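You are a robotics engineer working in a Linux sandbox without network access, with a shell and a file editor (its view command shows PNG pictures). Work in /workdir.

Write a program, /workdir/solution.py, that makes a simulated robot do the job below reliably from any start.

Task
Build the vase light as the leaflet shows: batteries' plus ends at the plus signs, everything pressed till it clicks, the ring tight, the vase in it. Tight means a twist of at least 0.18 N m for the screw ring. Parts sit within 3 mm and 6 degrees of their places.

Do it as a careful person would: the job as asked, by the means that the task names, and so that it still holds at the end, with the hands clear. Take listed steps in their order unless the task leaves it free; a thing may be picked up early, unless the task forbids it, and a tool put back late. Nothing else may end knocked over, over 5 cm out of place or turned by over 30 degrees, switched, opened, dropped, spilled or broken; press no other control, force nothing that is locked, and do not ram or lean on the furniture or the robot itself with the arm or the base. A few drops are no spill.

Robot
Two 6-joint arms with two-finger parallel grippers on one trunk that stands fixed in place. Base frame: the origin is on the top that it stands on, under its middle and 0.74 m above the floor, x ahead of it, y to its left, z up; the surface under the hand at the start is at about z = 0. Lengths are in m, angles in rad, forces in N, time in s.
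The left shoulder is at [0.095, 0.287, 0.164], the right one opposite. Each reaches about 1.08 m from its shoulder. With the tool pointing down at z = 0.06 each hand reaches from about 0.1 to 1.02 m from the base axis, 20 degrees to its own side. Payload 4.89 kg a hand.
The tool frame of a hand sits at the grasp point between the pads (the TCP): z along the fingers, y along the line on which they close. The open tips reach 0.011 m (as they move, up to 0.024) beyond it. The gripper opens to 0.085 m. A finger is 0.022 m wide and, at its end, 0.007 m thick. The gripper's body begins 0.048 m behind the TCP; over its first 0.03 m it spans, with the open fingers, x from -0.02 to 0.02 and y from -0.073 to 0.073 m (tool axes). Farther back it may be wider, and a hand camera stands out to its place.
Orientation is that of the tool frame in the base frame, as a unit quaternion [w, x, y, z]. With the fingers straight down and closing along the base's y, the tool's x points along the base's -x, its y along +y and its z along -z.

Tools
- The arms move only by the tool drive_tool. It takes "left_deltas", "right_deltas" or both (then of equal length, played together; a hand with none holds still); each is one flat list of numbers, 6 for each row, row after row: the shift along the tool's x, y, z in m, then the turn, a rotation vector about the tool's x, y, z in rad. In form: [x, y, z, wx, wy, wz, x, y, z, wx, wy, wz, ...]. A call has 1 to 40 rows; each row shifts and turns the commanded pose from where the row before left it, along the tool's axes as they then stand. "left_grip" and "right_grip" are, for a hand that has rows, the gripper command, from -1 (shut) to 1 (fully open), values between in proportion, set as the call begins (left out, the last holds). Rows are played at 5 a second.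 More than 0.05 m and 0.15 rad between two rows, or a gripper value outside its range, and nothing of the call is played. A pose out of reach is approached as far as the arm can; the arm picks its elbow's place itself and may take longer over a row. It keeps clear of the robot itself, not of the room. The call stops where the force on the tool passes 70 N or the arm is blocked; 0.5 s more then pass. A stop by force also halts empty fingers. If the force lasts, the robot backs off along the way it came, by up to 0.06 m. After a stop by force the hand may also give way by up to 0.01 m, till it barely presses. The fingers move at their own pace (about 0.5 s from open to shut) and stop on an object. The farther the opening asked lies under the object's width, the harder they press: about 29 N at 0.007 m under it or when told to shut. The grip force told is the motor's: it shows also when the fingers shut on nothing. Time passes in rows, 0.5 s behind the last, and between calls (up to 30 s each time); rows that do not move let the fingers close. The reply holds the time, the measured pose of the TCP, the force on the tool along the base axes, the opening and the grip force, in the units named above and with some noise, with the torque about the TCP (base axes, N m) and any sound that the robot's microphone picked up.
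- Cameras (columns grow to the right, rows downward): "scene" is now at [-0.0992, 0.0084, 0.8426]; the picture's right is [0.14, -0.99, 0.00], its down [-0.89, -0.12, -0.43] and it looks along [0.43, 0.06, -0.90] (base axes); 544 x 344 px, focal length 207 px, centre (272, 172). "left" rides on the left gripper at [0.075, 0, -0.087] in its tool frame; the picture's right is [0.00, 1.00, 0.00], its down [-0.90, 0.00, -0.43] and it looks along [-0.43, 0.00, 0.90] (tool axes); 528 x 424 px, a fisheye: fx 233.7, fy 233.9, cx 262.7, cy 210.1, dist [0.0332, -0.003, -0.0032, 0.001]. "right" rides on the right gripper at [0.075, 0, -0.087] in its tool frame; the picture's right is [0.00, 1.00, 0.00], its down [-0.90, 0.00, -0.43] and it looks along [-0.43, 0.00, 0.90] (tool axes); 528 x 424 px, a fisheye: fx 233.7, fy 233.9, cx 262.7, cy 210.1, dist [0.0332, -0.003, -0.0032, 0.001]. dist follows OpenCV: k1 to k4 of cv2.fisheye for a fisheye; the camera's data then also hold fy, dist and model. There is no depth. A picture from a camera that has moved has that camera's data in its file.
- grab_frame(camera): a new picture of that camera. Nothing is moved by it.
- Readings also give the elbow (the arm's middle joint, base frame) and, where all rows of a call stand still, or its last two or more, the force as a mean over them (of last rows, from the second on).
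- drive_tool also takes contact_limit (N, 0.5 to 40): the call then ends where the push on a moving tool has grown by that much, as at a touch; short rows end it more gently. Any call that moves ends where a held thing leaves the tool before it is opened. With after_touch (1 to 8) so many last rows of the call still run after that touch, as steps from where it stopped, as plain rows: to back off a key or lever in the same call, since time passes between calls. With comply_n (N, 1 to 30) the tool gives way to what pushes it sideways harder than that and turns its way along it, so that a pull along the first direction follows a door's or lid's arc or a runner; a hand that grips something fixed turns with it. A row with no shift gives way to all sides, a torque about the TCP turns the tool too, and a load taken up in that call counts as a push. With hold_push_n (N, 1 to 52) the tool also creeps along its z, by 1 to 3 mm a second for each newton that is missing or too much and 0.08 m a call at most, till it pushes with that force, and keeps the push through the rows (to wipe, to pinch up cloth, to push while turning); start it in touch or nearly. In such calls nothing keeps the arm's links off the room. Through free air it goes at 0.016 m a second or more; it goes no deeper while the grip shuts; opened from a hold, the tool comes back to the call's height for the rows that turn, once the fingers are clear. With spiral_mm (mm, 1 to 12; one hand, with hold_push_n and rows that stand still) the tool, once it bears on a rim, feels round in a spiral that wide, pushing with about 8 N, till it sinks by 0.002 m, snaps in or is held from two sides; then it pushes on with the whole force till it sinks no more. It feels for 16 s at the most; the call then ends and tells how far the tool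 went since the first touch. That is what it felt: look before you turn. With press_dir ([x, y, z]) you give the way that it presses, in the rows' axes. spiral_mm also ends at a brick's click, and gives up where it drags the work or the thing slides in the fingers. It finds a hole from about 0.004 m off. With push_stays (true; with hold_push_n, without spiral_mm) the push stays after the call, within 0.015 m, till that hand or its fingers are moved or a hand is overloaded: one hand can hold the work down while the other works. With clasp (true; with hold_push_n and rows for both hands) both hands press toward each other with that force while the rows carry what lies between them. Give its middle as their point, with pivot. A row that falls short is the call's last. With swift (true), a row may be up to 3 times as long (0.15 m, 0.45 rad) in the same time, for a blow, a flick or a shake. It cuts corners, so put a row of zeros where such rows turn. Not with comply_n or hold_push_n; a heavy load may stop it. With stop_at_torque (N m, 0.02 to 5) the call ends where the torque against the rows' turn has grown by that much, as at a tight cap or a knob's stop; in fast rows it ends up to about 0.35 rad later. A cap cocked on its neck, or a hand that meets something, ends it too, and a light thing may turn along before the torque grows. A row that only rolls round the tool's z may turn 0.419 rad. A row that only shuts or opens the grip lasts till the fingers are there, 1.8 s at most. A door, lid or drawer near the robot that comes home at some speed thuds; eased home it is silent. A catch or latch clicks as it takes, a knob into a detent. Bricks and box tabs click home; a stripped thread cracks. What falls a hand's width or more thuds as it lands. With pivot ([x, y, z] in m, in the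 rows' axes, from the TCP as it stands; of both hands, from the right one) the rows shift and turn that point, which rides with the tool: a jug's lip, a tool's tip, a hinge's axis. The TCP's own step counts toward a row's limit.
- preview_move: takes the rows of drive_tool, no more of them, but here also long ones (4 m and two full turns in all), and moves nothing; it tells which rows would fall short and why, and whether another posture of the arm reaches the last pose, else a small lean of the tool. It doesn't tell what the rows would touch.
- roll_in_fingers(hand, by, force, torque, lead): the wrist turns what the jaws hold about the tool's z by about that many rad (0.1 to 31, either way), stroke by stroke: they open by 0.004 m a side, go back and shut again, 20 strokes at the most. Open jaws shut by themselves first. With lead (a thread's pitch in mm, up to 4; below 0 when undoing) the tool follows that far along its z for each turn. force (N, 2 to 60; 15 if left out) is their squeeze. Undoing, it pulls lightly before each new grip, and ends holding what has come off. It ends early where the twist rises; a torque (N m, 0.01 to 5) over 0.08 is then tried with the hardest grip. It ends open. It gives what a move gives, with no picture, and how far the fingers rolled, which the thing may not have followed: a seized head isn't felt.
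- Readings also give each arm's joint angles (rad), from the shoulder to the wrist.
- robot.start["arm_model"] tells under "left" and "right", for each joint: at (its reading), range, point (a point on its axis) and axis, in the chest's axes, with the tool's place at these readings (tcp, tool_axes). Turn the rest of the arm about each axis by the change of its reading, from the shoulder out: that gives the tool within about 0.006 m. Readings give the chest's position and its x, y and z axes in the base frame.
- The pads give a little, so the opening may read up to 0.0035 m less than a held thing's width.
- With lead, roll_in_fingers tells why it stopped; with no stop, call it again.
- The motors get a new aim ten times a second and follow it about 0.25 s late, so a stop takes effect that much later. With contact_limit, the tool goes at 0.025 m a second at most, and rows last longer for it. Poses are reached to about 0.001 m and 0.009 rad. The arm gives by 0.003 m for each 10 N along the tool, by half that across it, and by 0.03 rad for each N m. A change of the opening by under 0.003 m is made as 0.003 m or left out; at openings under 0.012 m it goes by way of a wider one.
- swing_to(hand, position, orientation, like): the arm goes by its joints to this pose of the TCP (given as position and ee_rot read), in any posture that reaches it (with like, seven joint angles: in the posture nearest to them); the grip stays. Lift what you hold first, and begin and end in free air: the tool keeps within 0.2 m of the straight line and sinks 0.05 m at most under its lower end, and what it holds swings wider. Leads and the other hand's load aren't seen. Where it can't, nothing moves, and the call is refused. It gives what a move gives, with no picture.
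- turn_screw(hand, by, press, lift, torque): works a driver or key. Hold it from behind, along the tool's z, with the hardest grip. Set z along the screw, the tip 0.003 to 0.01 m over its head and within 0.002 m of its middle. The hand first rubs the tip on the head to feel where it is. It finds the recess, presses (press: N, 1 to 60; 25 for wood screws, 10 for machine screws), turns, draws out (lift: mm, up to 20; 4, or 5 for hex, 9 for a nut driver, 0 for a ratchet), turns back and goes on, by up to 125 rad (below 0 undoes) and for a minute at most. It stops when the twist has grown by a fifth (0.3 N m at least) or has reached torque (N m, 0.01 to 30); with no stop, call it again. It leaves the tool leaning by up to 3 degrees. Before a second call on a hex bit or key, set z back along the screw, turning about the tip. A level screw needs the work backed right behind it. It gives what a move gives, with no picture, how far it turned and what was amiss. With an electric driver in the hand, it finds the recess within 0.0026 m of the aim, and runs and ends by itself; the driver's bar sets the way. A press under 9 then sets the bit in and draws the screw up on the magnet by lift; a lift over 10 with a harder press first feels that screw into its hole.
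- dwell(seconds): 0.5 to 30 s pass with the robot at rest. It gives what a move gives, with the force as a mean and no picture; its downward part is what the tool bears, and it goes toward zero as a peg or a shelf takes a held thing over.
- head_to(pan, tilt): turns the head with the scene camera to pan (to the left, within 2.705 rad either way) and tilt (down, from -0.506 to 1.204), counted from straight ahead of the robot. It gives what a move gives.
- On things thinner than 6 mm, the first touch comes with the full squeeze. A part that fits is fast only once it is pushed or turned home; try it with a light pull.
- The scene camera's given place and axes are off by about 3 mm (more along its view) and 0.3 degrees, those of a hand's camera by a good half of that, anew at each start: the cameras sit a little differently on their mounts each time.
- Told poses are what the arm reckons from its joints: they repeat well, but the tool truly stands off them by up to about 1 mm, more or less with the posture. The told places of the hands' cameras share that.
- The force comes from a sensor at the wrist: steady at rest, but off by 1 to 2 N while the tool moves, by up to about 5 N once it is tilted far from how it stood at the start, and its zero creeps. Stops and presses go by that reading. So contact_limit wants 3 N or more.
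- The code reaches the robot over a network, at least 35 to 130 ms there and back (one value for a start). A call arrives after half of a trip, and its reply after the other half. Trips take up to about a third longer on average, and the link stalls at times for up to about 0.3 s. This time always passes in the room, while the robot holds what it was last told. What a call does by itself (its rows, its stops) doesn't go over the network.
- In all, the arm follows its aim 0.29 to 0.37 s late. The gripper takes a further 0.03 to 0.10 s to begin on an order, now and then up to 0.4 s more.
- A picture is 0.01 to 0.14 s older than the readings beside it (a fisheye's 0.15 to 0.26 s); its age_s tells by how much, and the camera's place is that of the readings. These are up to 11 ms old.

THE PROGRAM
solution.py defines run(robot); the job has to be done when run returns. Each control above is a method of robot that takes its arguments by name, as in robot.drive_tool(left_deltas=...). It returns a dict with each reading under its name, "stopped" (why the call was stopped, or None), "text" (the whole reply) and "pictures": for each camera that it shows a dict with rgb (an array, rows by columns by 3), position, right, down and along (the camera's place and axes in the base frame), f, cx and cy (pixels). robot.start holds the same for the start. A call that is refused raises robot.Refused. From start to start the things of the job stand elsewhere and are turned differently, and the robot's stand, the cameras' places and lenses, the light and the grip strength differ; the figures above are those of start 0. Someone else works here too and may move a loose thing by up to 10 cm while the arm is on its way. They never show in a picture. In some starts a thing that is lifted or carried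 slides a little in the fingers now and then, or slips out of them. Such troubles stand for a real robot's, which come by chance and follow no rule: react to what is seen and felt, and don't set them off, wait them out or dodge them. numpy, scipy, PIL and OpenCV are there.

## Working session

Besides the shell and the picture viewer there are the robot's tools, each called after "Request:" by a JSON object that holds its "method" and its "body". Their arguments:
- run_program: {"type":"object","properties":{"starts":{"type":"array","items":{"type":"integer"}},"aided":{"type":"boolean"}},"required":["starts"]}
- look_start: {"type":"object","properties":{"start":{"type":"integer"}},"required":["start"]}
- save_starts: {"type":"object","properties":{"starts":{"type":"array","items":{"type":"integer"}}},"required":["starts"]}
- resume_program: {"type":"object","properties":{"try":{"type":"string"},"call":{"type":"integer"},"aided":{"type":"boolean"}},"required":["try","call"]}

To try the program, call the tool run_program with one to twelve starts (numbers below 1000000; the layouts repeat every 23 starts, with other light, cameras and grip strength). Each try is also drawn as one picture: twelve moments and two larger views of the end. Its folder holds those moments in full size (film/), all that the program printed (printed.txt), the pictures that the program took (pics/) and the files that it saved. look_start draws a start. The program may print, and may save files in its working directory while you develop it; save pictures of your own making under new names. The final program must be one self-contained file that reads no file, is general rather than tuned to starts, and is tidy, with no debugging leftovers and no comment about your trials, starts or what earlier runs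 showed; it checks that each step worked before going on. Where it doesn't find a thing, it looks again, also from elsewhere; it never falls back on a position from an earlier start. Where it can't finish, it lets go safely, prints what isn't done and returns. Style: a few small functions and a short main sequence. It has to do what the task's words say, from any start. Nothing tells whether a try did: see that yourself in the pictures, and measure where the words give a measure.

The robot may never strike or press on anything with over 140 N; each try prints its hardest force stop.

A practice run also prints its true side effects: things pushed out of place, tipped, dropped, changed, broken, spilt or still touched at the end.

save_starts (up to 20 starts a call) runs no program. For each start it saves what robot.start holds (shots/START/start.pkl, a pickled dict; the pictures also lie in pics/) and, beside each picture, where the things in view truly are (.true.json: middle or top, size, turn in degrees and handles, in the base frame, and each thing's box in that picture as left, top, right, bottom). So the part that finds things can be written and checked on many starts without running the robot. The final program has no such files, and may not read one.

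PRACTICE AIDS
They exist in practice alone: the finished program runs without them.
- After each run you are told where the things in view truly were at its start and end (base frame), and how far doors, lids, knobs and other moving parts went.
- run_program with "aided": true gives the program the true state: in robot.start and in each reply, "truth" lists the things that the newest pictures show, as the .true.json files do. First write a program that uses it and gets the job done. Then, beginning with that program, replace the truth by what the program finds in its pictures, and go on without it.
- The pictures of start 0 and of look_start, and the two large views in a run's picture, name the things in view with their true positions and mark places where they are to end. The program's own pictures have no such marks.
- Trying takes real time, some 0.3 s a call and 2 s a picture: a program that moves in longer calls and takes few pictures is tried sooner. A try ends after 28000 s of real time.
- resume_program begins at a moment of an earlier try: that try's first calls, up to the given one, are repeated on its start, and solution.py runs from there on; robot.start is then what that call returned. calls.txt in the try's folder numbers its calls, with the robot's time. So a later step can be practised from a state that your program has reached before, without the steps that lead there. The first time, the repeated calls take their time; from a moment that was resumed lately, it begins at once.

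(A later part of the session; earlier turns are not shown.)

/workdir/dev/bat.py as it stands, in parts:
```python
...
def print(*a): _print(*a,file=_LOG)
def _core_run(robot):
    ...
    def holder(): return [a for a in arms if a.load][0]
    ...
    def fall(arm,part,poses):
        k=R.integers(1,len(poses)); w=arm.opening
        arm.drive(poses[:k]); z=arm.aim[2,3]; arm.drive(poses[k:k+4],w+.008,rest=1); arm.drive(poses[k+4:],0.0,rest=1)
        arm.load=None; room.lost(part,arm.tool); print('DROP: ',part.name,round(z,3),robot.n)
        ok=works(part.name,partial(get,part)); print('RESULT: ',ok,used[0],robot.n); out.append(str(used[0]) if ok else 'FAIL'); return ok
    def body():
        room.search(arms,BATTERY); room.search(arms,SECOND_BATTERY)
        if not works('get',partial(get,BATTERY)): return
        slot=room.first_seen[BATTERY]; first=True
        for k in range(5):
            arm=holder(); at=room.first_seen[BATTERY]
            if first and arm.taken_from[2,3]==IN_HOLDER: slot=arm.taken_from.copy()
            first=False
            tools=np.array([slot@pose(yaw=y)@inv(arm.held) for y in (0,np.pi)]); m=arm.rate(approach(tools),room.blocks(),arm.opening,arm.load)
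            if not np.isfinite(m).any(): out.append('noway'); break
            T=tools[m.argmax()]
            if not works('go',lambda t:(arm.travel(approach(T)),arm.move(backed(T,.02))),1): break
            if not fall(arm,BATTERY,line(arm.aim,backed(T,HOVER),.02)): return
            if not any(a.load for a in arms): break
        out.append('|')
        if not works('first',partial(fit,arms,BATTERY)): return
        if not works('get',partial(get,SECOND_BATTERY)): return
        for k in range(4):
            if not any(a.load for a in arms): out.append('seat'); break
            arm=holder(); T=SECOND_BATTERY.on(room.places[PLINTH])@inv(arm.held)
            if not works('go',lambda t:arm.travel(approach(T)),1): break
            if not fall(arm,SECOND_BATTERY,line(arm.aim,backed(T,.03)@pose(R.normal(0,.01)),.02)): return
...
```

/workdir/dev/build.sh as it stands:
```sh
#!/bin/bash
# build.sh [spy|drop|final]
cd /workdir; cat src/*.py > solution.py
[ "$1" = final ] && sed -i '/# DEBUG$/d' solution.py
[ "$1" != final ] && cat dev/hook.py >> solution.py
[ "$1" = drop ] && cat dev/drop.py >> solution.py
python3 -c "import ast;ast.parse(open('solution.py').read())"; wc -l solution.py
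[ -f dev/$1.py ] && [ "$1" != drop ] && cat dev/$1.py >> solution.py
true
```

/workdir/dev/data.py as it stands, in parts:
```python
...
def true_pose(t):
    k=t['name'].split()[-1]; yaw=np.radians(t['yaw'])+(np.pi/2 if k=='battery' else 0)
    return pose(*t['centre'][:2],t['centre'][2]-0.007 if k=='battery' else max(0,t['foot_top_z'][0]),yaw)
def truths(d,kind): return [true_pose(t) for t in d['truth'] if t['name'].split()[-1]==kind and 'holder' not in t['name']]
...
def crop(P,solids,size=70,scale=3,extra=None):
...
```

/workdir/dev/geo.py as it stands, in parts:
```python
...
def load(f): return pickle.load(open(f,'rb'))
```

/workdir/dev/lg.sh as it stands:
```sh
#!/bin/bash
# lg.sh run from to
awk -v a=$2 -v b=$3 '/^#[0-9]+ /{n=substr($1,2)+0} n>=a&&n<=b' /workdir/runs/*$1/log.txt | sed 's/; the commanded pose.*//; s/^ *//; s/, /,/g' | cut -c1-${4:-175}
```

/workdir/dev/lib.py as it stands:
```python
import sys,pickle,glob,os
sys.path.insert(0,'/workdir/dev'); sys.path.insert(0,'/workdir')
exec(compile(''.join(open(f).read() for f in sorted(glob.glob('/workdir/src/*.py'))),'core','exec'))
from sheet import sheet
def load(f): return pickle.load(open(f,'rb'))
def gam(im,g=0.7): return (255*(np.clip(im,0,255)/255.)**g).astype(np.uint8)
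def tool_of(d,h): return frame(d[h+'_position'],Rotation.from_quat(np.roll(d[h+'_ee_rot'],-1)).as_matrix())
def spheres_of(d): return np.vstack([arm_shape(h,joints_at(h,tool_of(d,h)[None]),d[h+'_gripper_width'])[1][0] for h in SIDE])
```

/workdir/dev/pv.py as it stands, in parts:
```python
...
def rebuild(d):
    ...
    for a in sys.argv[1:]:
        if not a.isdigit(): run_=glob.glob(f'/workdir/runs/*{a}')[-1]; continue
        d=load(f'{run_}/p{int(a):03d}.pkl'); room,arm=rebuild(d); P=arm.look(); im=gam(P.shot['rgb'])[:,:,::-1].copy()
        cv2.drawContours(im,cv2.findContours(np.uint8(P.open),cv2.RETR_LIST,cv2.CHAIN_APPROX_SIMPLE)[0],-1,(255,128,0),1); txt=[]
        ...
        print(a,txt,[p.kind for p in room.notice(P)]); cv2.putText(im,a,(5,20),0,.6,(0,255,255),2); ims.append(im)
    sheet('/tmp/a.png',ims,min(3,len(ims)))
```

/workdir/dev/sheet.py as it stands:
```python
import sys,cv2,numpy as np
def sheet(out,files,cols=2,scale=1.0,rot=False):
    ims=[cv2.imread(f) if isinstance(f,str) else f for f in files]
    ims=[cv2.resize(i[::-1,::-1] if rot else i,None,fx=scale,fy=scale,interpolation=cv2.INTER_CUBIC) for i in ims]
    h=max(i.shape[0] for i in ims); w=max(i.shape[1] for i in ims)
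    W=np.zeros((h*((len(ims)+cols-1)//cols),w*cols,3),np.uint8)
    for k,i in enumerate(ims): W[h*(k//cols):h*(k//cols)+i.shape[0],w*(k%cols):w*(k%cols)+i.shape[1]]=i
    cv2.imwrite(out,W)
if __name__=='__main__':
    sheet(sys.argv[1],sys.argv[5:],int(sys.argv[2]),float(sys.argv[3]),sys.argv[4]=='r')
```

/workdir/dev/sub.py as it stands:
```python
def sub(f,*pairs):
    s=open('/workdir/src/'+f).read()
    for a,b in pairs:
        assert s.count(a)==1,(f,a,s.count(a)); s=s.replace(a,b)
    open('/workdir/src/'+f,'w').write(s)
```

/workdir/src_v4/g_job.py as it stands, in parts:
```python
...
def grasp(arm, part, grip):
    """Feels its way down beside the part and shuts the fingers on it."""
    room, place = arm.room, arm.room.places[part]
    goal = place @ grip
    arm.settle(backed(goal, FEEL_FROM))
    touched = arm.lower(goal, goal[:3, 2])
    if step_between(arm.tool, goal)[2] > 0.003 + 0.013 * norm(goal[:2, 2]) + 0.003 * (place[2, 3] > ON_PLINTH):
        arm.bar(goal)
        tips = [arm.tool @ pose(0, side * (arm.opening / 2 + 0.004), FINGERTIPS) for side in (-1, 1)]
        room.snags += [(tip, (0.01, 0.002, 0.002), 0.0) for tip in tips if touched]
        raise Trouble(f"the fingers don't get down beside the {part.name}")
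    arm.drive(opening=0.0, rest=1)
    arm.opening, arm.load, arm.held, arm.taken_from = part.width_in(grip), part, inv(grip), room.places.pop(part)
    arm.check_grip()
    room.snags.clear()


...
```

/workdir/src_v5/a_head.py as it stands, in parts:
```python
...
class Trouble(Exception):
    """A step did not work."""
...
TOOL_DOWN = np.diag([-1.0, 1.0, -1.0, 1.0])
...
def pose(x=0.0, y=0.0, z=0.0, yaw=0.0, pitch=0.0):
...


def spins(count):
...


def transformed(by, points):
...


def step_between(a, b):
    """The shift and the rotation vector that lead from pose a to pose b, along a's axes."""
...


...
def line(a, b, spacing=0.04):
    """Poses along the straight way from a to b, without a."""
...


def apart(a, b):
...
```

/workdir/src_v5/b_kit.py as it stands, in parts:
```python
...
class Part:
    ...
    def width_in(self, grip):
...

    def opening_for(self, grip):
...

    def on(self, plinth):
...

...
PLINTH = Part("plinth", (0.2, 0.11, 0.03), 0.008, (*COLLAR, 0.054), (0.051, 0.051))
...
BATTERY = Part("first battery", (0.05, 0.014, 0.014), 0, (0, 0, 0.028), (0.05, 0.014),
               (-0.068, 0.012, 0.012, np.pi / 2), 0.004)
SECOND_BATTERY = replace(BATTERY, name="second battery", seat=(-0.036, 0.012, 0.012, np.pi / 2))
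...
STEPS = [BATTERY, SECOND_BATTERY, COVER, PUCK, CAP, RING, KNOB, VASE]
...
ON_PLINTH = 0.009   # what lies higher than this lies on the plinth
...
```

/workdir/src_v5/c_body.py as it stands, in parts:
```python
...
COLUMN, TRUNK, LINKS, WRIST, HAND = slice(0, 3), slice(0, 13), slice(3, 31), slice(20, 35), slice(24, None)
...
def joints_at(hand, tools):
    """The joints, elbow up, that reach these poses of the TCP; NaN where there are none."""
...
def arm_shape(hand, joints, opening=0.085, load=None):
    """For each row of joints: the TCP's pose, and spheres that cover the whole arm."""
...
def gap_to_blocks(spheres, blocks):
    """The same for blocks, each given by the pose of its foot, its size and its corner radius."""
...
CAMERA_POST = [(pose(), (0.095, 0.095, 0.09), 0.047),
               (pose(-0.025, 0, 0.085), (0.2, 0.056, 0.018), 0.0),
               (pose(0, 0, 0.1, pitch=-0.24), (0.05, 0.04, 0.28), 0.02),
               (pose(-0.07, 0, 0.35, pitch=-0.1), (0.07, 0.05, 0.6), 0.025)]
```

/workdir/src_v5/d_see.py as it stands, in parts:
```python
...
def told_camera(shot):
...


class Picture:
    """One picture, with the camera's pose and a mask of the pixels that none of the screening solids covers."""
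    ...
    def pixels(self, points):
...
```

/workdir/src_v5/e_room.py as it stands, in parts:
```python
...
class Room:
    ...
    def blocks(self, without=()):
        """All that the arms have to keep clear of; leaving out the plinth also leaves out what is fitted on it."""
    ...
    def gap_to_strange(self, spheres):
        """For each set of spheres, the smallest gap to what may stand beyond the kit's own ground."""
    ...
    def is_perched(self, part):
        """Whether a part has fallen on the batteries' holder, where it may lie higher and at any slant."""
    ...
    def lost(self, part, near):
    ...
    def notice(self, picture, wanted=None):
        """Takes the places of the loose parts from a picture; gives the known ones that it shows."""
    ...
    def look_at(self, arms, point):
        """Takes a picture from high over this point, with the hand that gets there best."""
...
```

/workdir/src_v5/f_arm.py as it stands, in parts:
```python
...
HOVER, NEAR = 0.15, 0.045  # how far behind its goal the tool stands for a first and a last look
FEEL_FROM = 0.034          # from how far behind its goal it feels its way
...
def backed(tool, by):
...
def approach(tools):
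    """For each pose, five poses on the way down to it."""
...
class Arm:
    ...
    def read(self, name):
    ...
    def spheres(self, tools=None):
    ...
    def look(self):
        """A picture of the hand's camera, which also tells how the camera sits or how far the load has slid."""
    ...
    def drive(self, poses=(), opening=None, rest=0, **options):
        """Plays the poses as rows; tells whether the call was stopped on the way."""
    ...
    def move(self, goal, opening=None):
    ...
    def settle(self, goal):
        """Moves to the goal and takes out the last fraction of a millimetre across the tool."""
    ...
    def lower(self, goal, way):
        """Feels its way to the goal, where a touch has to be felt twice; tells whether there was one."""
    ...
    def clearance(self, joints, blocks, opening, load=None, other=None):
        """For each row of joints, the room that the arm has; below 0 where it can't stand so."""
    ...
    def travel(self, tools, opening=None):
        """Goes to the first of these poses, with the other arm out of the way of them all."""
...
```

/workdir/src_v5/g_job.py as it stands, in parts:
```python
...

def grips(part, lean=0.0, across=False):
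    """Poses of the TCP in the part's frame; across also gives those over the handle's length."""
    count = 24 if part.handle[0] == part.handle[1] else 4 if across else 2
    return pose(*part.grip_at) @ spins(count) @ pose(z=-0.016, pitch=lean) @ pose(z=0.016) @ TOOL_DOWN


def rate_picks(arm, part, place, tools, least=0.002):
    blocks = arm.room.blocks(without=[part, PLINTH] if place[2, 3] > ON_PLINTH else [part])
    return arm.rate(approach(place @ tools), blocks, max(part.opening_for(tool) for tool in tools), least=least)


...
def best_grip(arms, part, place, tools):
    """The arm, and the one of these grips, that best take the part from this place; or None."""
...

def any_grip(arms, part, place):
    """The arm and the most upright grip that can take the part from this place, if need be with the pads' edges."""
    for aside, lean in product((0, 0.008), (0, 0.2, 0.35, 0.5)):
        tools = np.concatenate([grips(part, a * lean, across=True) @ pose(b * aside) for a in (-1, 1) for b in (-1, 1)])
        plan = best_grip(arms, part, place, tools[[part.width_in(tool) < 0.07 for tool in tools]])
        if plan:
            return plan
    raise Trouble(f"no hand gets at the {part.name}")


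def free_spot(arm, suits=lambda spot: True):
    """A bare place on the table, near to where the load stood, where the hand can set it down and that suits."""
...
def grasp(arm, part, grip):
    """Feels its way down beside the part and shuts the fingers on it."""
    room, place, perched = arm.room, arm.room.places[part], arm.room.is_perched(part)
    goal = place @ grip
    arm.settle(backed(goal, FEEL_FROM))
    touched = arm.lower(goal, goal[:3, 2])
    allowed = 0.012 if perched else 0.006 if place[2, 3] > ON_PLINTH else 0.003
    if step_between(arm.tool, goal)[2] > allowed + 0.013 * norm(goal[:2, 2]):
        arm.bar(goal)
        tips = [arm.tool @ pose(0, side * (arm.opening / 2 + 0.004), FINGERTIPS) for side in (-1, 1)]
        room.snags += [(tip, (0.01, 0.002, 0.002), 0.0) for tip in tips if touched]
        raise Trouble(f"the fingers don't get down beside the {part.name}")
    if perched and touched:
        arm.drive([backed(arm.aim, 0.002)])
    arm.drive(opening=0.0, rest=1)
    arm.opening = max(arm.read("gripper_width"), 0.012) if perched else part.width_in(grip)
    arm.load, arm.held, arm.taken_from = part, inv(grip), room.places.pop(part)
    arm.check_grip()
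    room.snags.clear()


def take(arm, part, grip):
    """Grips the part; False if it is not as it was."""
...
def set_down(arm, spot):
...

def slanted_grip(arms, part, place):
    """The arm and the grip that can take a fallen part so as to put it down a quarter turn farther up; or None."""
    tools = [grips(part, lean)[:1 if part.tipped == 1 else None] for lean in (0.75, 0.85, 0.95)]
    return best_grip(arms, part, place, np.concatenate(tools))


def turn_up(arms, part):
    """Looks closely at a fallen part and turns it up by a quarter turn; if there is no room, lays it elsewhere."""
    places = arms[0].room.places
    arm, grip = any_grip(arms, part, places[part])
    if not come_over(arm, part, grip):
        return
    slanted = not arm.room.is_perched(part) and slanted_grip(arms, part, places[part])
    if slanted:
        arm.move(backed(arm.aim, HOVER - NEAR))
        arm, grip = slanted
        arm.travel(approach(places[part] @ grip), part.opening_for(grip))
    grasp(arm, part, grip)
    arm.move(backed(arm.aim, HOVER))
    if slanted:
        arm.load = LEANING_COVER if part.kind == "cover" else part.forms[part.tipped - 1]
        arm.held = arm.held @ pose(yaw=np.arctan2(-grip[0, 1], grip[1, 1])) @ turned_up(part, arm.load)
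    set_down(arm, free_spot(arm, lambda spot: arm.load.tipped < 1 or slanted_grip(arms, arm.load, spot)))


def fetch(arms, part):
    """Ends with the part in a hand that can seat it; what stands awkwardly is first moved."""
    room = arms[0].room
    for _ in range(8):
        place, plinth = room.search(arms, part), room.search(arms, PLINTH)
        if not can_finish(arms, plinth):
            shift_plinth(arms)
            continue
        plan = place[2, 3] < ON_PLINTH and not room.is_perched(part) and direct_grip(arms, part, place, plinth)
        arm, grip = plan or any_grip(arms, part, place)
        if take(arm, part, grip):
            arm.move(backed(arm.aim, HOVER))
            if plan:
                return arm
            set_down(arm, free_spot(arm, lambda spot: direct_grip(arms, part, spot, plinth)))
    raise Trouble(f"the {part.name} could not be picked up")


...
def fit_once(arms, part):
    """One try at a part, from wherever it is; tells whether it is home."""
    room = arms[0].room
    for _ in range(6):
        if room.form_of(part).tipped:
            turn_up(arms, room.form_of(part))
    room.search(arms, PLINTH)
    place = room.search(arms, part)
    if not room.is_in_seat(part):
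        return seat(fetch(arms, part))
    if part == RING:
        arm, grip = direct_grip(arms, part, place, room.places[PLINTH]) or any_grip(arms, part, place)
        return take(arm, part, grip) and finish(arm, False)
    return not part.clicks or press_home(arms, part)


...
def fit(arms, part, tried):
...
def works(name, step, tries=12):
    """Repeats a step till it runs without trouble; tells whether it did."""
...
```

```bash
cd /workdir/dev; cat > t.py <<'E'
from pv import *
d=load('/workdir/runs/044_start1/p027.pkl'); room,arm=rebuild(d); arms=room.arms
arms[0].other,arms[1].other=arms[1],arms[0]
room.first_seen=dict(room.places)
for a in arms: a.retreat=a.spheres()[0,COLUMN]
P=arm.look(); room.notice(P); print({p.name:v[:3,3].round(3) for p,v in room.places.items()})
room.first_seen=dict(room.places)
for z in (0.004,0.008):
  place=room.places[BATTERY].copy(); place[2,3]=z
  for lean in (0,.2,-.2,.35,-.35):
    for g in grips(BATTERY,lean):
        J=joints_at('left',approach(place@g)); S=arm_shape('left',np.nan_to_num(J),.027)[1]
        gs=[gap_to_blocks(S[:,3:],[b]).min() for b in room.blocks(without=[BATTERY])]
        print(z,lean,arm.clearance(J,room.blocks(without=[BATTERY]),.027).round(4),np.argmin(gs),round(min(gs),4), room.gap_to_strange(S[:,WRIST]).min().round(3),(gap_to_blocks(S[:,LINKS],CAMERA_POST)-.02).min().round(4))
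E
python3 t.py; bash lg.sh 044_start9 264 300 170
```

```text
{'plinth': array([ 0.23, -0.17,  0.  ]), 'battery cover': array([ 0.04, -0.23,  0.  ]), 'second battery': array([0.05, 0.1 , 0.01]), 'dimmer knob': array([0.19, 0.03, 0.  ]), 'vase': array([ 0.47, -0.4 ,  0.  ]), 'screw ring': array([ 0.28, -0.47,  0.  ]), 'lamp puck': array([ 0.38, -0.16,  0.  ]), 'diffuser cap': array([ 0.41, -0.24,  0.  ]), 'first battery': array([0.07, 0.07, 0.  ])}
0.004 0 [ 0.01 -0.   -0.01 -0.02 -0.02] 2 -0.0207 0.093 0.0434
0.004 0 [0.05 0.03 0.02 0.   0.  ] 1 0.0032 0.093 0.0434
0.004 0.2 [0.06 0.04 0.03 0.02 0.  ] 2 0.0041 0.086 0.0927
0.004 0.2 [-0.01 -0.01 -0.01 -0.01 -0.01] 1 -0.0117 0.089 -0.0126
0.004 -0.2 [-0.03 -0.03 -0.03 -0.03 -0.03] 2 -0.028 0.089 -0.0126
0.004 -0.2 [0.07 0.04 0.03 0.02 0.01] 9 0.0086 0.086 0.0927
0.004 0.35 [0.08 0.06 0.04 0.03 0.01] 9 0.0086 0.061 0.1271
0.004 0.35 [-0.06 -0.06 -0.05 -0.05 -0.05] 3 -0.0411 0.061 -0.0606
0.004 -0.35 [-0.06 -0.06 -0.05 -0.05 -0.05] 3 -0.0411 0.061 -0.0606
0.004 -0.35 [0.08 0.06 0.04 0.03 0.01] 9 0.0086 0.061 0.1271
0.008 0 [ 0.01 -0.   -0.01 -0.01 -0.02] 2 -0.0202 0.097 0.0442
0.008 0 [0.05 0.03 0.02 0.   0.  ] 1 0.0039 0.097 0.0442
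0.008 0.2 [0.06 0.05 0.03 0.02 0.  ] 2 0.0047 0.089 0.0934
0.008 0.2 [-0.01 -0.01 -0.01 -0.01 -0.01] 1 -0.0107 0.089 -0.0122
0.008 -0.2 [-0.03 -0.03 -0.03 -0.03 -0.03] 2 -0.028 0.089 -0.0122
0.008 -0.2 [0.08 0.05 0.03 0.02 0.01] 9 0.0087 0.089 0.0934
0.008 0.35 [0.09 0.06 0.04 0.03 0.01] 9 0.0086 0.061 0.1279
0.008 0.35 [-0.06 -0.06 -0.05 -0.05 -0.05] 3 -0.0408 0.061 -0.0603
0.008 -0.35 [-0.06 -0.06 -0.05 -0.05 -0.05] 3 -0.0408 0.061 -0.0603
0.008 -0.35 [0.09 0.06 0.04 0.03 0.01] 9 0.0086 0.061 0.1279
#264 t462 l travel<<lambda><body n21 [0.3628,0.3342,0.1916] F [1.5,-0.4,0.4] w 0.0141 21.4
#265 t464 l fall<body n6 [0.3659,0.3356,0.0894] F [1.2,-0.6,0.4] w 0.0141 22.0
#266 t466 l fall<body n2 [0.366,0.3354,0.0719] F [1.0,-0.7,1.0] w 0.022 0.1
#267 t467 l fall<body n1 [0.366,0.3354,0.0719] F [1.0,-0.9,1.2] w 0.0 17.9
DROP:  second battery 0.087 267
#268 t469 l rise<back_off<get n6 [0.3656,0.3353,0.2017] F [0.9,-0.8,0.5] w 0.0 16.4
#269 t470 l travel<look_at<search n5 [0.4013,0.3558,0.302] F [0.9,-0.9,0.0] w 0.0851 0.0
#270 pic left second battery ['look_at','search','get']
seen cov(2.0 -1.9 -179.8d) kno(-1.1 -3.0) pli(0.4 1.6 0.1d) cap(0.2 -1.0) bat+NEW[0.363 0.347 0.022](3.2 0.3 24.8d)
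#271 t474 l travel<home_in<come_over n12 [0.3581,0.3871,0.2021] F [0.8,-0.9,0.7] w 0.0631 0.0
#272 pic left second battery ['home_in','come_over','take']
seen kno(0.2 -2.1) pli(-0.2 1.0 0.2d) puc(-0.4 -0.8) bat(1.7 0.4 27.1d)
#273 t476 l move<home_in<come_over n5 [0.3577,0.3853,0.0976] F [0.9,-0.5,0.9] w 0.0631 0.0
#274 pic left second battery ['home_in','come_over','take']
seen kno(0.0 -2.4) pli(-0.4 1.0 0.3d) bat(0.8 0.3 29.3d)
#275 t478 l move<home_in<come_over n4 [0.3661,0.3461,0.0989] F [0.6,-0.7,0.5] w 0.0631 0.1
#276 t479 l move<settle<grasp n3 [0.3661,0.346,0.0886] F [0.8,-0.7,1.1] w 0.0631 0.1
#277 t481 l move<settle<grasp n3 [0.3652,0.3464,0.0885] F [1.2,-0.6,1.0] w 0.0631 0.1
#278 t482 l move<settle<grasp n3 [0.3646,0.3458,0.0884] F [1.3,-0.9,0.6] w 0.0631 0.0
#279 t485 l feel<lower<grasp n12 [0.365,0.3457,0.0548] F [0.6,-0.5,0.8] w 0.0631 0.1
#280 t486 l grasp<take<fetch n1 [0.3646,0.345,0.0542] F [1.0,-0.8,1.1] w 0.0 16.8 stopped in row 1 (left hand): the held thing left the tool
second battery: the second battery is not in the fingers
#281 t488 l rise<back_off<get n6 [0.3642,0.345,0.2] F [1.0,-0.4,0.6] w 0.0 16.8
#282 t490 l travel<look_at<search n5 [0.3646,0.385,0.3] F [1.0,-0.9,0.6] w 0.0851 0.1
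#283 pic left second battery ['look_at','search','get']
moved walnut plinth ([0.361,0.372,0.021],112.0,0) -> ([0.355,0.369,0.021],110.0,0)
seen cov(3.2 -0.7 -180.0d) kno(-0.1 -2.7) pli(-0.3 1.5 -0.3d) puc(-0.5 -1.4) cap(0.3 -1.1) bat+NEW[0.349 0.345 0.022](1.5 0.8 -1.2d)
#284 t492 l travel<home_in<come_over n5 [0.3362,0.3829,0.1994] F [1.0,-0.9,0.9] w 0.0631 0.0
#285 pic left second battery ['home_in','come_over','take']
seen kno(0.2 -2.6) pli(-0.4 1.2 -0.3d) puc(-0.4 -1.1) cap(0.8 -1.3) bat(0.8 4.1 -9.4d)
#286 t495 l move<home_in<come_over n5 [0.3432,0.3816,0.0958] F [0.9,-0.4,0.7] w 0.0631 0.2
#287 pic left second battery ['home_in','come_over','take']
seen kno(-0.3 -1.9) pli(-0.2 0.8 -0.2d) bat(0.7 0.4 1.2d)
#288 t496 l move<home_in<come_over n4 [0.3495,0.346,0.092] F [0.7,-0.4,1.0] w 0.0631 0.0
#289 t498 l move<settle<grasp n3 [0.3492,0.3458,0.0813] F [0.7,-0.6,0.8] w 0.0631 0.1
#290 t499 l move<settle<grasp n3 [0.3499,0.3451,0.081] F [0.9,-0.6,0.9] w 0.0631 0.1
#291 t500 l move<settle<grasp n3 [0.3491,0.3456,0.0812] F [1.3,-0.8,1.0] w 0.0631 0.1
#292 t504 l feel<lower<grasp n12 [0.3492,0.3455,0.0477] F [0.9,-1.0,1.1] w 0.0631 0.0
#293 t505 l grasp<take<fetch n1 [0.3506,0.3456,0.0543] F [0.5,-1.0,0.7] w 0.0 17.5 stops so far: 1,the hardest at 70 N stopped in row 1 (left hand): the force on the tool
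second battery: the second battery is not in the fingers
#294 t507 l rise<back_off<get n6 [0.3503,0.3456,0.1997] F [0.9,-1.0,0.2] w 0.0 18.0 stops so far: 1,the hardest at 70 N
#295 t508 l travel<look_at<search n5 [0.3305,0.3802,0.2999] F [0.9,-1.2,0.3] w 0.0851 0.1 stops so far: 1,the hardest at 70 N
#296 pic left second battery ['look_at','search','get']
seen cov(3.3 0.0 -180.0d) kno(-0.1 -2.1) pli(-0.6 0.9 -0.4d) vas(0.5 -0.7) puc(0.7 -0.4) cap(1.0 -0.7) bat+NEW[0.35  0.345 0.021](0.7 0.4 -0.7d)
#297 t511 l travel<home_in<come_over n5 [0.3364,0.3833,0.1993] F [1.0,-0.8,1.3] w 0.0631 0.1 stops so far: 1,the hardest at 70 N
#298 pic left second battery ['home_in','come_over','take']
seen kno(0.0 -2.4) pli(-0.1 1.2 -0.5d) puc(-0.7 -1.2) cap(0.9 -1.4) bat(1.2 -0.9 1.9d)
#299 t513 l move<home_in<come_over n5 [0.3338,0.3834,0.0899] F [0.8,-1.1,0.9] w 0.0631 0.1 stops so far: 1,the hardest at 70 N
#300 pic left second battery ['home_in','come_over','take']
seen kno(0.2 -2.6) pli(-0.5 1.0 -0.4d) bat(0.9 0.6 0.4d)
```

```bash
cd /workdir/dev; ls ../runs/044_start9/p2[6-9]*.pkl ../runs/044_start4/p2[6-9]*.pkl ../runs/044_start4/p3[0-3]*.pkl | sed 's/.*start//' | tr '\n' ' '
```

```text
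4/p262.pkl 4/p264.pkl 4/p266.pkl 4/p275.pkl 4/p277.pkl 4/p287.pkl 4/p289.pkl 4/p291.pkl 4/p299.pkl 4/p302.pkl 4/p304.pkl 4/p312.pkl 4/p314.pkl 4/p323.pkl 4/p325.pkl 4/p335.pkl 4/p337.pkl 4/p339.pkl 9/p270.pkl 9/p272.pkl 9/p274.pkl 9/p283.pkl 9/p285.pkl 9/p287.pkl 9/p296.pkl 9/p298.pkl 
```

```bash
cd /workdir/dev; cat > crop.py <<'E'
# crop.py run n... : close crops round the second battery's seat, with truth
from data import *
import lib
ims=[]
for a in sys.argv[1:]:
    if not a.isdigit(): run_=glob.glob(f'/workdir/runs/*{a}')[-1]; continue
    d=load(f'{run_}/p{int(a):03d}.pkl'); P=Picture(d['pic'],told_camera(d['pic']))
    c=[v for k,v in d['places'].items() if k==d['part']][0]; u,v=np.int32(P.pixels(c[None,:3,3])[0])
    im=cv2.copyMakeBorder(gam(d['pic']['rgb'])[:,:,::-1].copy(),100,100,100,100,0)[v+20:v+180,u+20:u+180]; im=cv2.resize(im,(320,320)); cv2.putText(im,run_[-2:]+' '+a,(5,20),0,.6,(0,255,255),2); ims.append(im)
    pl=[t for t in d['truth'] if 'plinth' in t['name']][0]; T=pose(*pl['centre'][:2],0,np.radians(pl['yaw']))
    print(a,[((transformed(inv(T),np.array([t['centre']]))[0]*1000).round().tolist(),round((t['yaw']-pl['yaw']+180)%360-180),t['tilt'],t['foot_top_z']) for t in d['truth'] if t['name']=='battery'],'est',(transformed(inv(T),c[None,:3,3])[0]*1000).round())
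sheet('/tmp/a.png',ims,min(4,len(ims)))
E
python3 crop.py 044_start4 266 277 291 304 314 325 339 044_start9 274 287 300; bash lg.sh 044_start4 264 350 150 | grep -E "grasp<take|lower<grasp|: "
```

```text
266 [([-68.0, 12.0, 19.0], -1, 30, [0.009, 0.029]), ([-34.0, 18.0, 28.0], -3, 27, [0.01, 0.046])] est [-34.  18.  21.]
277 [([-68.0, 12.0, 19.0], -1, 31, [0.009, 0.029]), ([-34.0, 18.0, 28.0], -3, 27, [0.01, 0.046])] est [-1.  1.  0.]
291 [([-68.0, 12.0, 19.0], -1, 31, [0.009, 0.029]), ([-33.0, 17.0, 28.0], -3, 26, [0.01, 0.046])] est [-35.  17.  13.]
304 [([-68.0, 12.0, 19.0], -1, 31, [0.009, 0.029]), ([-33.0, 17.0, 28.0], -3, 26, [0.01, 0.046])] est [-34.  18.  13.]
314 [([-68.0, 12.0, 19.0], -1, 32, [0.009, 0.029]), ([-33.0, 17.0, 28.0], -3, 26, [0.01, 0.046])] est [-34.  18.  11.]
325 [([-68.0, 12.0, 19.0], -1, 32, [0.009, 0.029]), ([-33.0, 17.0, 28.0], -3, 26, [0.01, 0.046])] est [ 1. -1. -0.]
339 [([-68.0, 13.0, 19.0], -1, 32, [0.009, 0.029]), ([-33.0, 18.0, 28.0], -2, 27, [0.01, 0.046])] est [-34.  15.  21.]
274 [([-26.0, 5.0, 31.0], -39, 57, [0.013, 0.048]), ([-68.0, 12.0, 19.0], 179, 145, [0.009, 0.029])] est [-25.   7.  23.]
287 [([-20.0, 13.0, 23.0], 0, 34, [0.014, 0.033]), ([-68.0, 13.0, 19.0], 179, 145, [0.009, 0.029])] est [-24.  13.  23.]
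300 [([-20.0, 12.0, 23.0], 0, 34, [0.014, 0.033]), ([-68.0, 13.0, 19.0], 179, 145, [0.009, 0.029])] est [-19.  13.  17.]
#271 t448 r feel<lower<grasp n12 [0.2223,-0.0661,0.0523] F [-1.6,0.4,1.2] w 0.0273 0.1 stopped in row 11 (right hand): the force on the tool changed b
#272 t449 r feel<lower<grasp n4 [0.2221,-0.0658,0.052] F [-1.1,0.6,1.0] w 0.0273 0.0 stopped in row 3 (right hand): the force on the tool changed by a
second battery: the fingers don't get down beside the second battery
#282 t464 r feel<lower<grasp n12 [0.3093,-0.106,0.0545] F [0.1,-0.5,0.5] w 0.0645 0.1
#283 t466 r grasp<take<shift_plinth n1 [0.3089,-0.106,0.0546] F [-0.3,-0.7,1.6] w 0.0459 24.6
#295 t484 r feel<lower<grasp n12 [0.2051,-0.0813,0.0482] F [0.0,0.4,1.9] w 0.0636 0.0 stopped in row 12 (right hand): the force on the tool changed by
#296 t485 r feel<lower<grasp n3 [0.2053,-0.0805,0.0495] F [-0.3,0.3,3.9] w 0.0576 0.0 stopped in row 3 (right hand): the force on the tool changed by 
second battery: the fingers don't get down beside the second battery
#308 t519 l feel<lower<grasp n12 [0.2068,-0.0823,0.0505] F [-2.7,2.1,1.9] w 0.0264 0.1 stopped in row 10 (left hand): the force on the tool changed by
#309 t520 l feel<lower<grasp n4 [0.2068,-0.0824,0.0502] F [-2.3,1.9,0.3] w 0.0264 0.1 stopped in row 3 (left hand): the force on the tool changed by a
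second battery: the fingers don't get down beside the second battery
#319 t534 l feel<lower<grasp n12 [0.2063,-0.082,0.0495] F [-1.0,1.3,0.8] w 0.0267 0.0 stopped in row 10 (left hand): the force on the tool changed by 
#320 t535 l feel<lower<grasp n4 [0.2063,-0.0821,0.0491] F [-1.4,1.4,0.0] w 0.0264 0.0 stopped in row 3 (left hand): the force on the tool changed by a
second battery: the fingers don't get down beside the second battery
#330 t550 l feel<lower<grasp n12 [0.2894,-0.1311,0.0548] F [-0.6,1.0,1.3] w 0.0636 0.1
#331 t551 l grasp<take<shift_plinth n1 [0.2895,-0.1312,0.0548] F [-1.3,1.6,2.0] w 0.0459 24.6
#346 t574 l feel<lower<grasp n12 [0.2072,-0.0864,0.0483] F [-0.5,0.9,0.5] w 0.0633 0.1
#347 t576 l grasp<take<fetch n1 [0.2096,-0.0859,0.0552] F [3.2,10.8,17.6] w 0.03 23.7
second battery: the second battery is not in the fingers
```

View /tmp/a.png

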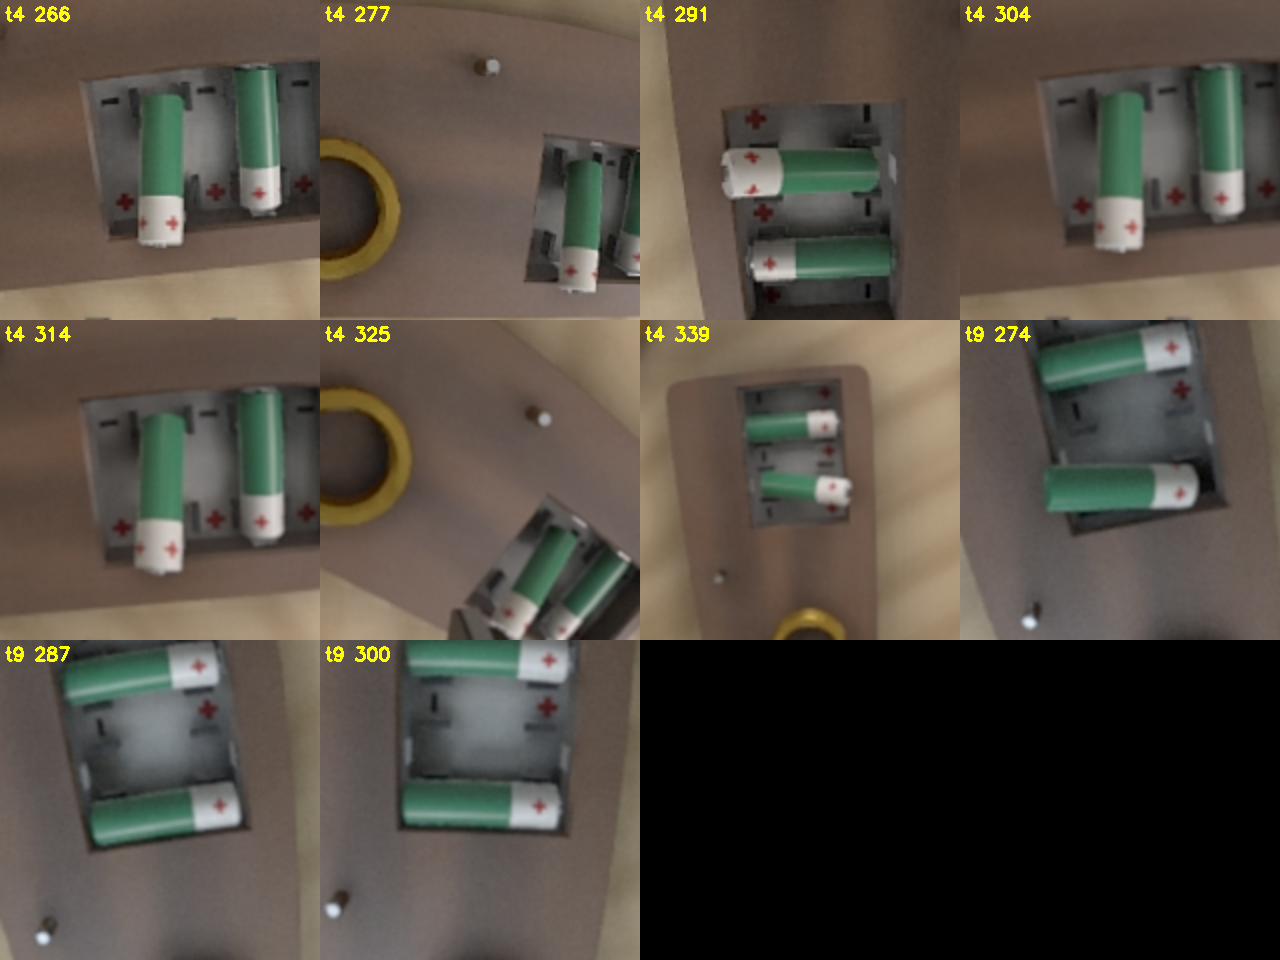

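```bash
cd /workdir/dev; cat > /tmp/e1.py <<'E'
import sys; sys.path.insert(0,'/workdir/dev')
from sub import sub
sub('g_job.py',
('''def grips(part, lean=0.0, across=False):
    """Poses of the TCP in the part's frame; across also gives those over the handle's length."""
    count = 24 if part.handle[0] == part.handle[1] else 4 if across else 2
    return pose(*part.grip_at) @ spins(count) @ pose(z=-0.016, pitch=lean) @ pose(z=0.016) @ TOOL_DOWN
''','''def grips(part, lean=0.0, yaw=0.0):
    """Poses of the TCP in the part's frame; with a yaw of a quarter turn, the fingers span the handle's length."""
    count = 24 if part.handle[0] == part.handle[1] else 2
    return pose(*part.grip_at, yaw) @ spins(count) @ pose(z=-0.016, pitch=lean) @ pose(z=0.016) @ TOOL_DOWN
'''),
('''max(part.opening_for(tool) for tool in tools), least=least)''','''part.opening_for(tools[0]), least=least)'''),
('''    for aside, lean in product((0, 0.008), (0, 0.2, 0.35, 0.5)):
        tools = np.concatenate([grips(part, a * lean, across=True) @ pose(b * aside) for a in (-1, 1) for b in (-1, 1)])
        plan = best_grip(arms, part, place, tools[[part.width_in(tool) < 0.07 for tool in tools]])
''','''    widest = 0.02 if part.kind == "battery" and place[2, 3] > ON_PLINTH else 0.07
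    for aside, lean, yaw in product((0, 0.008), (0, 0.2, 0.35, 0.5), (0, np.pi / 2)):
        tools = np.concatenate([grips(part, a * lean, yaw) @ pose(b * aside) for a in (-1, 1) for b in (-1, 1)])
        plan = part.width_in(tools[0]) < widest and best_grip(arms, part, place, tools)
'''))
E
python3 /tmp/e1.py; grep -n "across\|rate_picks(" ../src/*.py | grep -v "d_see"; cat data.py | head -30
cat > t.py <<'E'
from pv import *
d=load('/workdir/runs/044_start1/p027.pkl'); room,arm=rebuild(d); arms=room.arms
arms[0].other,arms[1].other=arms[1],arms[0]
room.first_seen=dict(room.places)
for a in arms: a.retreat=a.spheres()[0,COLUMN]
P=arm.look(); room.notice(P)
room.first_seen=dict(room.places)
def show(part):
    try: a,g=any_grip(arms,part,room.places[part]); print(part.name,a.hand,part.width_in(g).round(3),g[:3,3].round(3))
    except Trouble as t: print(t)
show(BATTERY)
room.places[BATTERY]=pose(.066,.089,.004,np.radians(-34+90)); room.places[SECOND_BATTERY]=pose(.046,.107,.008,np.radians(-54+90))
show(BATTERY); show(SECOND_BATTERY)
E
cd ..; bash dev/build.sh spy; cd dev; python3 t.py
```

```text
../src/f_arm.py:146:        """Moves to the goal and takes out the last fraction of a millimetre across the tool."""
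../src/g_job.py:16:def rate_picks(arm, part, place, tools, least=0.002):
../src/g_job.py:42:    merit = np.array([rate_picks(arm, part, place, grips(part)) for arm in arms])
../src/g_job.py:50:    merit = np.array([rate_picks(arm, part, place, tools) for arm in arms])
../src/g_job.py:73:            if rate_picks(arm, part, spot, inv(arm.held)[None], margin / 2 - 0.005)[0] > -2 and suits(spot):
../src/g_job.py:87:            merit = np.min([[rate_picks(arm, PLINTH, at, grips(PLINTH)) for arm in arms] for at in (start, *way)], 0)
../src/g_job.py:128:                   merit=lambda: rate_picks(arm, part, places[part], grip[None]))
from lib import *
np.set_printoptions(precision=2,suppress=True,linewidth=170)
INDEX=load('/workdir/dev/index.pkl')
PARTS={f.name+'~'*f.tipped:f for p in SURE for f in p.forms}; PARTS['toppled-vase']=VASE.forms[1]
def true_pose(t):
    k=t['name'].split()[-1]; yaw=np.radians(t['yaw'])+(np.pi/2 if k=='battery' else 0)
    return pose(*t['centre'][:2],t['centre'][2]-0.007 if k=='battery' else max(0,t['foot_top_z'][0]),yaw)
def truths(d,kind): return [true_pose(t) for t in d['truth'] if t['name'].split()[-1]==kind and 'holder' not in t['name']]
def finger_screens(tool,width):
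    return [transformed(tool,slab(0.025,0.15,0,-0.05,0.024,at=(0,s*(width/2+0.0745)))) for s in (-1,1)]+[transformed(tool,slab(0.044,0.2,0,-0.06,-0.047))]
def screens_of(d):
    out=[]
    for h,a in d['arms'].items():
        T=tool_of(d['pose'],h); S=arm_shape(h,joints_at(h,T[None]),a['opening'],PARTS.get(a['load']))[1][0]
        if h==d['camera']: S=S[:HAND.start]; out+=finger_screens(T,d['pose'][h+'_gripper_width'])
        out+=[s[:3]+BALL*(s[3]+.004) for s in S]
    return out
NOMINAL=frame([.075,0,-.0866],Rotation.from_matrix(np.array([[0,1,0],[-.9026,0,-.4305],[-.4305,0,.9026]]).T).as_matrix())
def pic_of(d,mount=None): return Picture(d['pic'],told_camera(d['pic']) if d['camera']=='scene' else tool_of(d['pose'],d['camera'])@(NOMINAL if mount is None else mount),screens_of(d))
def crop(P,solids,size=70,scale=3,extra=None):
    c=P.pixels(np.vstack(solids)).mean(0); o=c-size/2
    M=np.array([[scale,0,-o[0]*scale],[0,scale,-o[1]*scale]])
    im=cv2.warpAffine(gam(P.shot['rgb'],.75)[:,:,::-1],M,(int(size*scale),)*2,flags=cv2.INTER_CUBIC)
    if extra!='plain':
      for r in P.match_edges([solids],pose(),2):
        q=(P.pixels(r[None,:3])[0]-o)*scale; cv2.circle(im,tuple(np.int32(q.round())),1,(0,0,255) if r[7]>2 else (255,0,255),-1)
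    return im

def bary(V,Q):
    """each Q as a blend of two of the vertices V"""
1618 solution.py
first battery left 0.014 [0.   0.   0.03]
no hand gets at the first battery
second battery left 0.05 [0.   0.   0.03]
```

```bash
cd /workdir/dev; cat > /tmp/e2.py <<'E'
import sys; sys.path.insert(0,'/workdir/dev')
from sub import sub
sub('g_job.py',
('''    """The arm and the most upright grip that can take the part from this place, if need be with the pads' edges."""
    widest = 0.02 if part.kind == "battery" and place[2, 3] > ON_PLINTH else 0.07
''','''    """The arm and the most upright grip that can take the part, if need be with the pads' edges; or None."""
    widest = 0.02 if is_in_bay(part, place) else 0.07
'''),
('''        if plan:
            return plan
    raise Trouble(f"no hand gets at the {part.name}")
''','''        if plan:
            return plan
    return None
'''),
('''def any_grip(arms, part, place):''','''def is_in_bay(part, place):
    return part.kind == "battery" and place[2, 3] > ON_PLINTH


def any_grip(arms, part, place):'''),
('''    room, place, perched = arm.room, arm.room.places[part], arm.room.is_perched(part)
    goal = place @ grip
    arm.settle(backed(goal, FEEL_FROM))
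    touched = arm.lower(goal, goal[:3, 2])
    allowed = 0.012 if perched else 0.006 if place[2, 3] > ON_PLINTH else 0.003
    if step_between(arm.tool, goal)[2] > allowed + 0.013 * norm(goal[:2, 2]):
''','''    room, place = arm.room, arm.room.places[part]
    goal, uneven = place @ grip, room.is_perched(part) or place[2, 3] > ON_PLINTH
    if is_in_bay(part, place):
        arm.drive(opening=part.width_in(grip) + 0.006, rest=1)
    arm.settle(backed(goal, FEEL_FROM))
    touched = arm.lower(goal, goal[:3, 2])
    if step_between(arm.tool, goal)[2] > (0.012 if uneven else 0.003) + 0.013 * norm(goal[:2, 2]):
'''),
('''    if perched and touched:
        arm.drive([backed(arm.aim, 0.002)])
    arm.drive(opening=0.0, rest=1)
    arm.opening = max(arm.read("gripper_width"), 0.012) if perched else part.width_in(grip)
    arm.load, arm.held, arm.taken_from = part, inv(grip), room.places.pop(part)
''','''    if uneven and touched:
        arm.drive([backed(arm.aim, 0.002)])
        grip = backed(grip, step_between(arm.tool, goal)[2])
    arm.drive(opening=0.0, rest=1)
    arm.opening = max(arm.read("gripper_width"), 0.012) if uneven else part.width_in(grip)
    arm.load, arm.held, arm.taken_from = part, inv(grip), room.places.pop(part)
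'''),
('''def slanted_grip(arms, part, place):''','''def reach_for(arms, part):
    """An arm and a grip for the part. If there is none, what stands next to it is moved and it is looked for anew."""
    room = arms[0].room
    place = room.places[part]
    plan = any_grip(arms, part, place)
    if plan:
        return plan
    plans = [(any_grip(arms, other, near), other) for other, near in room.places.items()
             if other not in (part, PLINTH) and apart(near, place) < 0.09]
    for (arm, grip), other in [plan for plan in plans if plan[0]][:1]:
        if take(arm, other, grip):
            arm.move(backed(arm.aim, HOVER))
            set_down(arm, free_spot(arm))
    room.lost(part, place)
    raise Trouble(f"no hand gets at the {part.name}")


def slanted_grip(arms, part, place):'''),
('''    arm, grip = any_grip(arms, part, places[part])
''','''    arm, grip = reach_for(arms, part)
'''),
('''        arm, grip = plan or any_grip(arms, part, place)
''','''        arm, grip = plan or reach_for(arms, part)
'''),
('''room.places[PLINTH]) or any_grip(arms, part, place)
''','''room.places[PLINTH]) or reach_for(arms, part)
'''))
E
python3 /tmp/e2.py
python3 - <<'E'
s=open('bat.py').read()
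i=s.index('    def body():')
s=s[:i]+'''    def body():
        for part in STEPS[:2]:
            if not works('get',partial(get,part)): return
            arm=holder(); T=arm.taken_from@inv(arm.held)
            if works('go',lambda t:(arm.travel(approach(T)),arm.move(backed(T,.02))),1) and not fall(arm,part,line(arm.aim,backed(T,HOVER),.02)): return
            out.append('|')
            for k in range(4):
                if not any(a.load for a in arms): works('get',partial(get,part))
                if not any(a.load for a in arms): out.append('seat'); break
                arm=holder(); T=part.on(room.places[PLINTH])@inv(arm.held)
                if not works('go',lambda t:arm.travel(approach(T)),1): continue
                if not fall(arm,part,line(arm.aim,backed(T,.03)@pose(R.normal(0,.015)),.02)): return
            def fit_(t): used[0]=t; fit(arms,part,t)
            print('FIT: ',robot.n); ok=works(part.name,fit_); out.append('fit'+(str(used[0]) if ok else 'FAIL'))
            if not ok: return
        room.look_at(arms,room.places[PLINTH])
    body(); _print(*out)
'''
open('bat.py','w').write(s)
E
cd ..; bash dev/build.sh bat
```

```text
1641 solution.py
```

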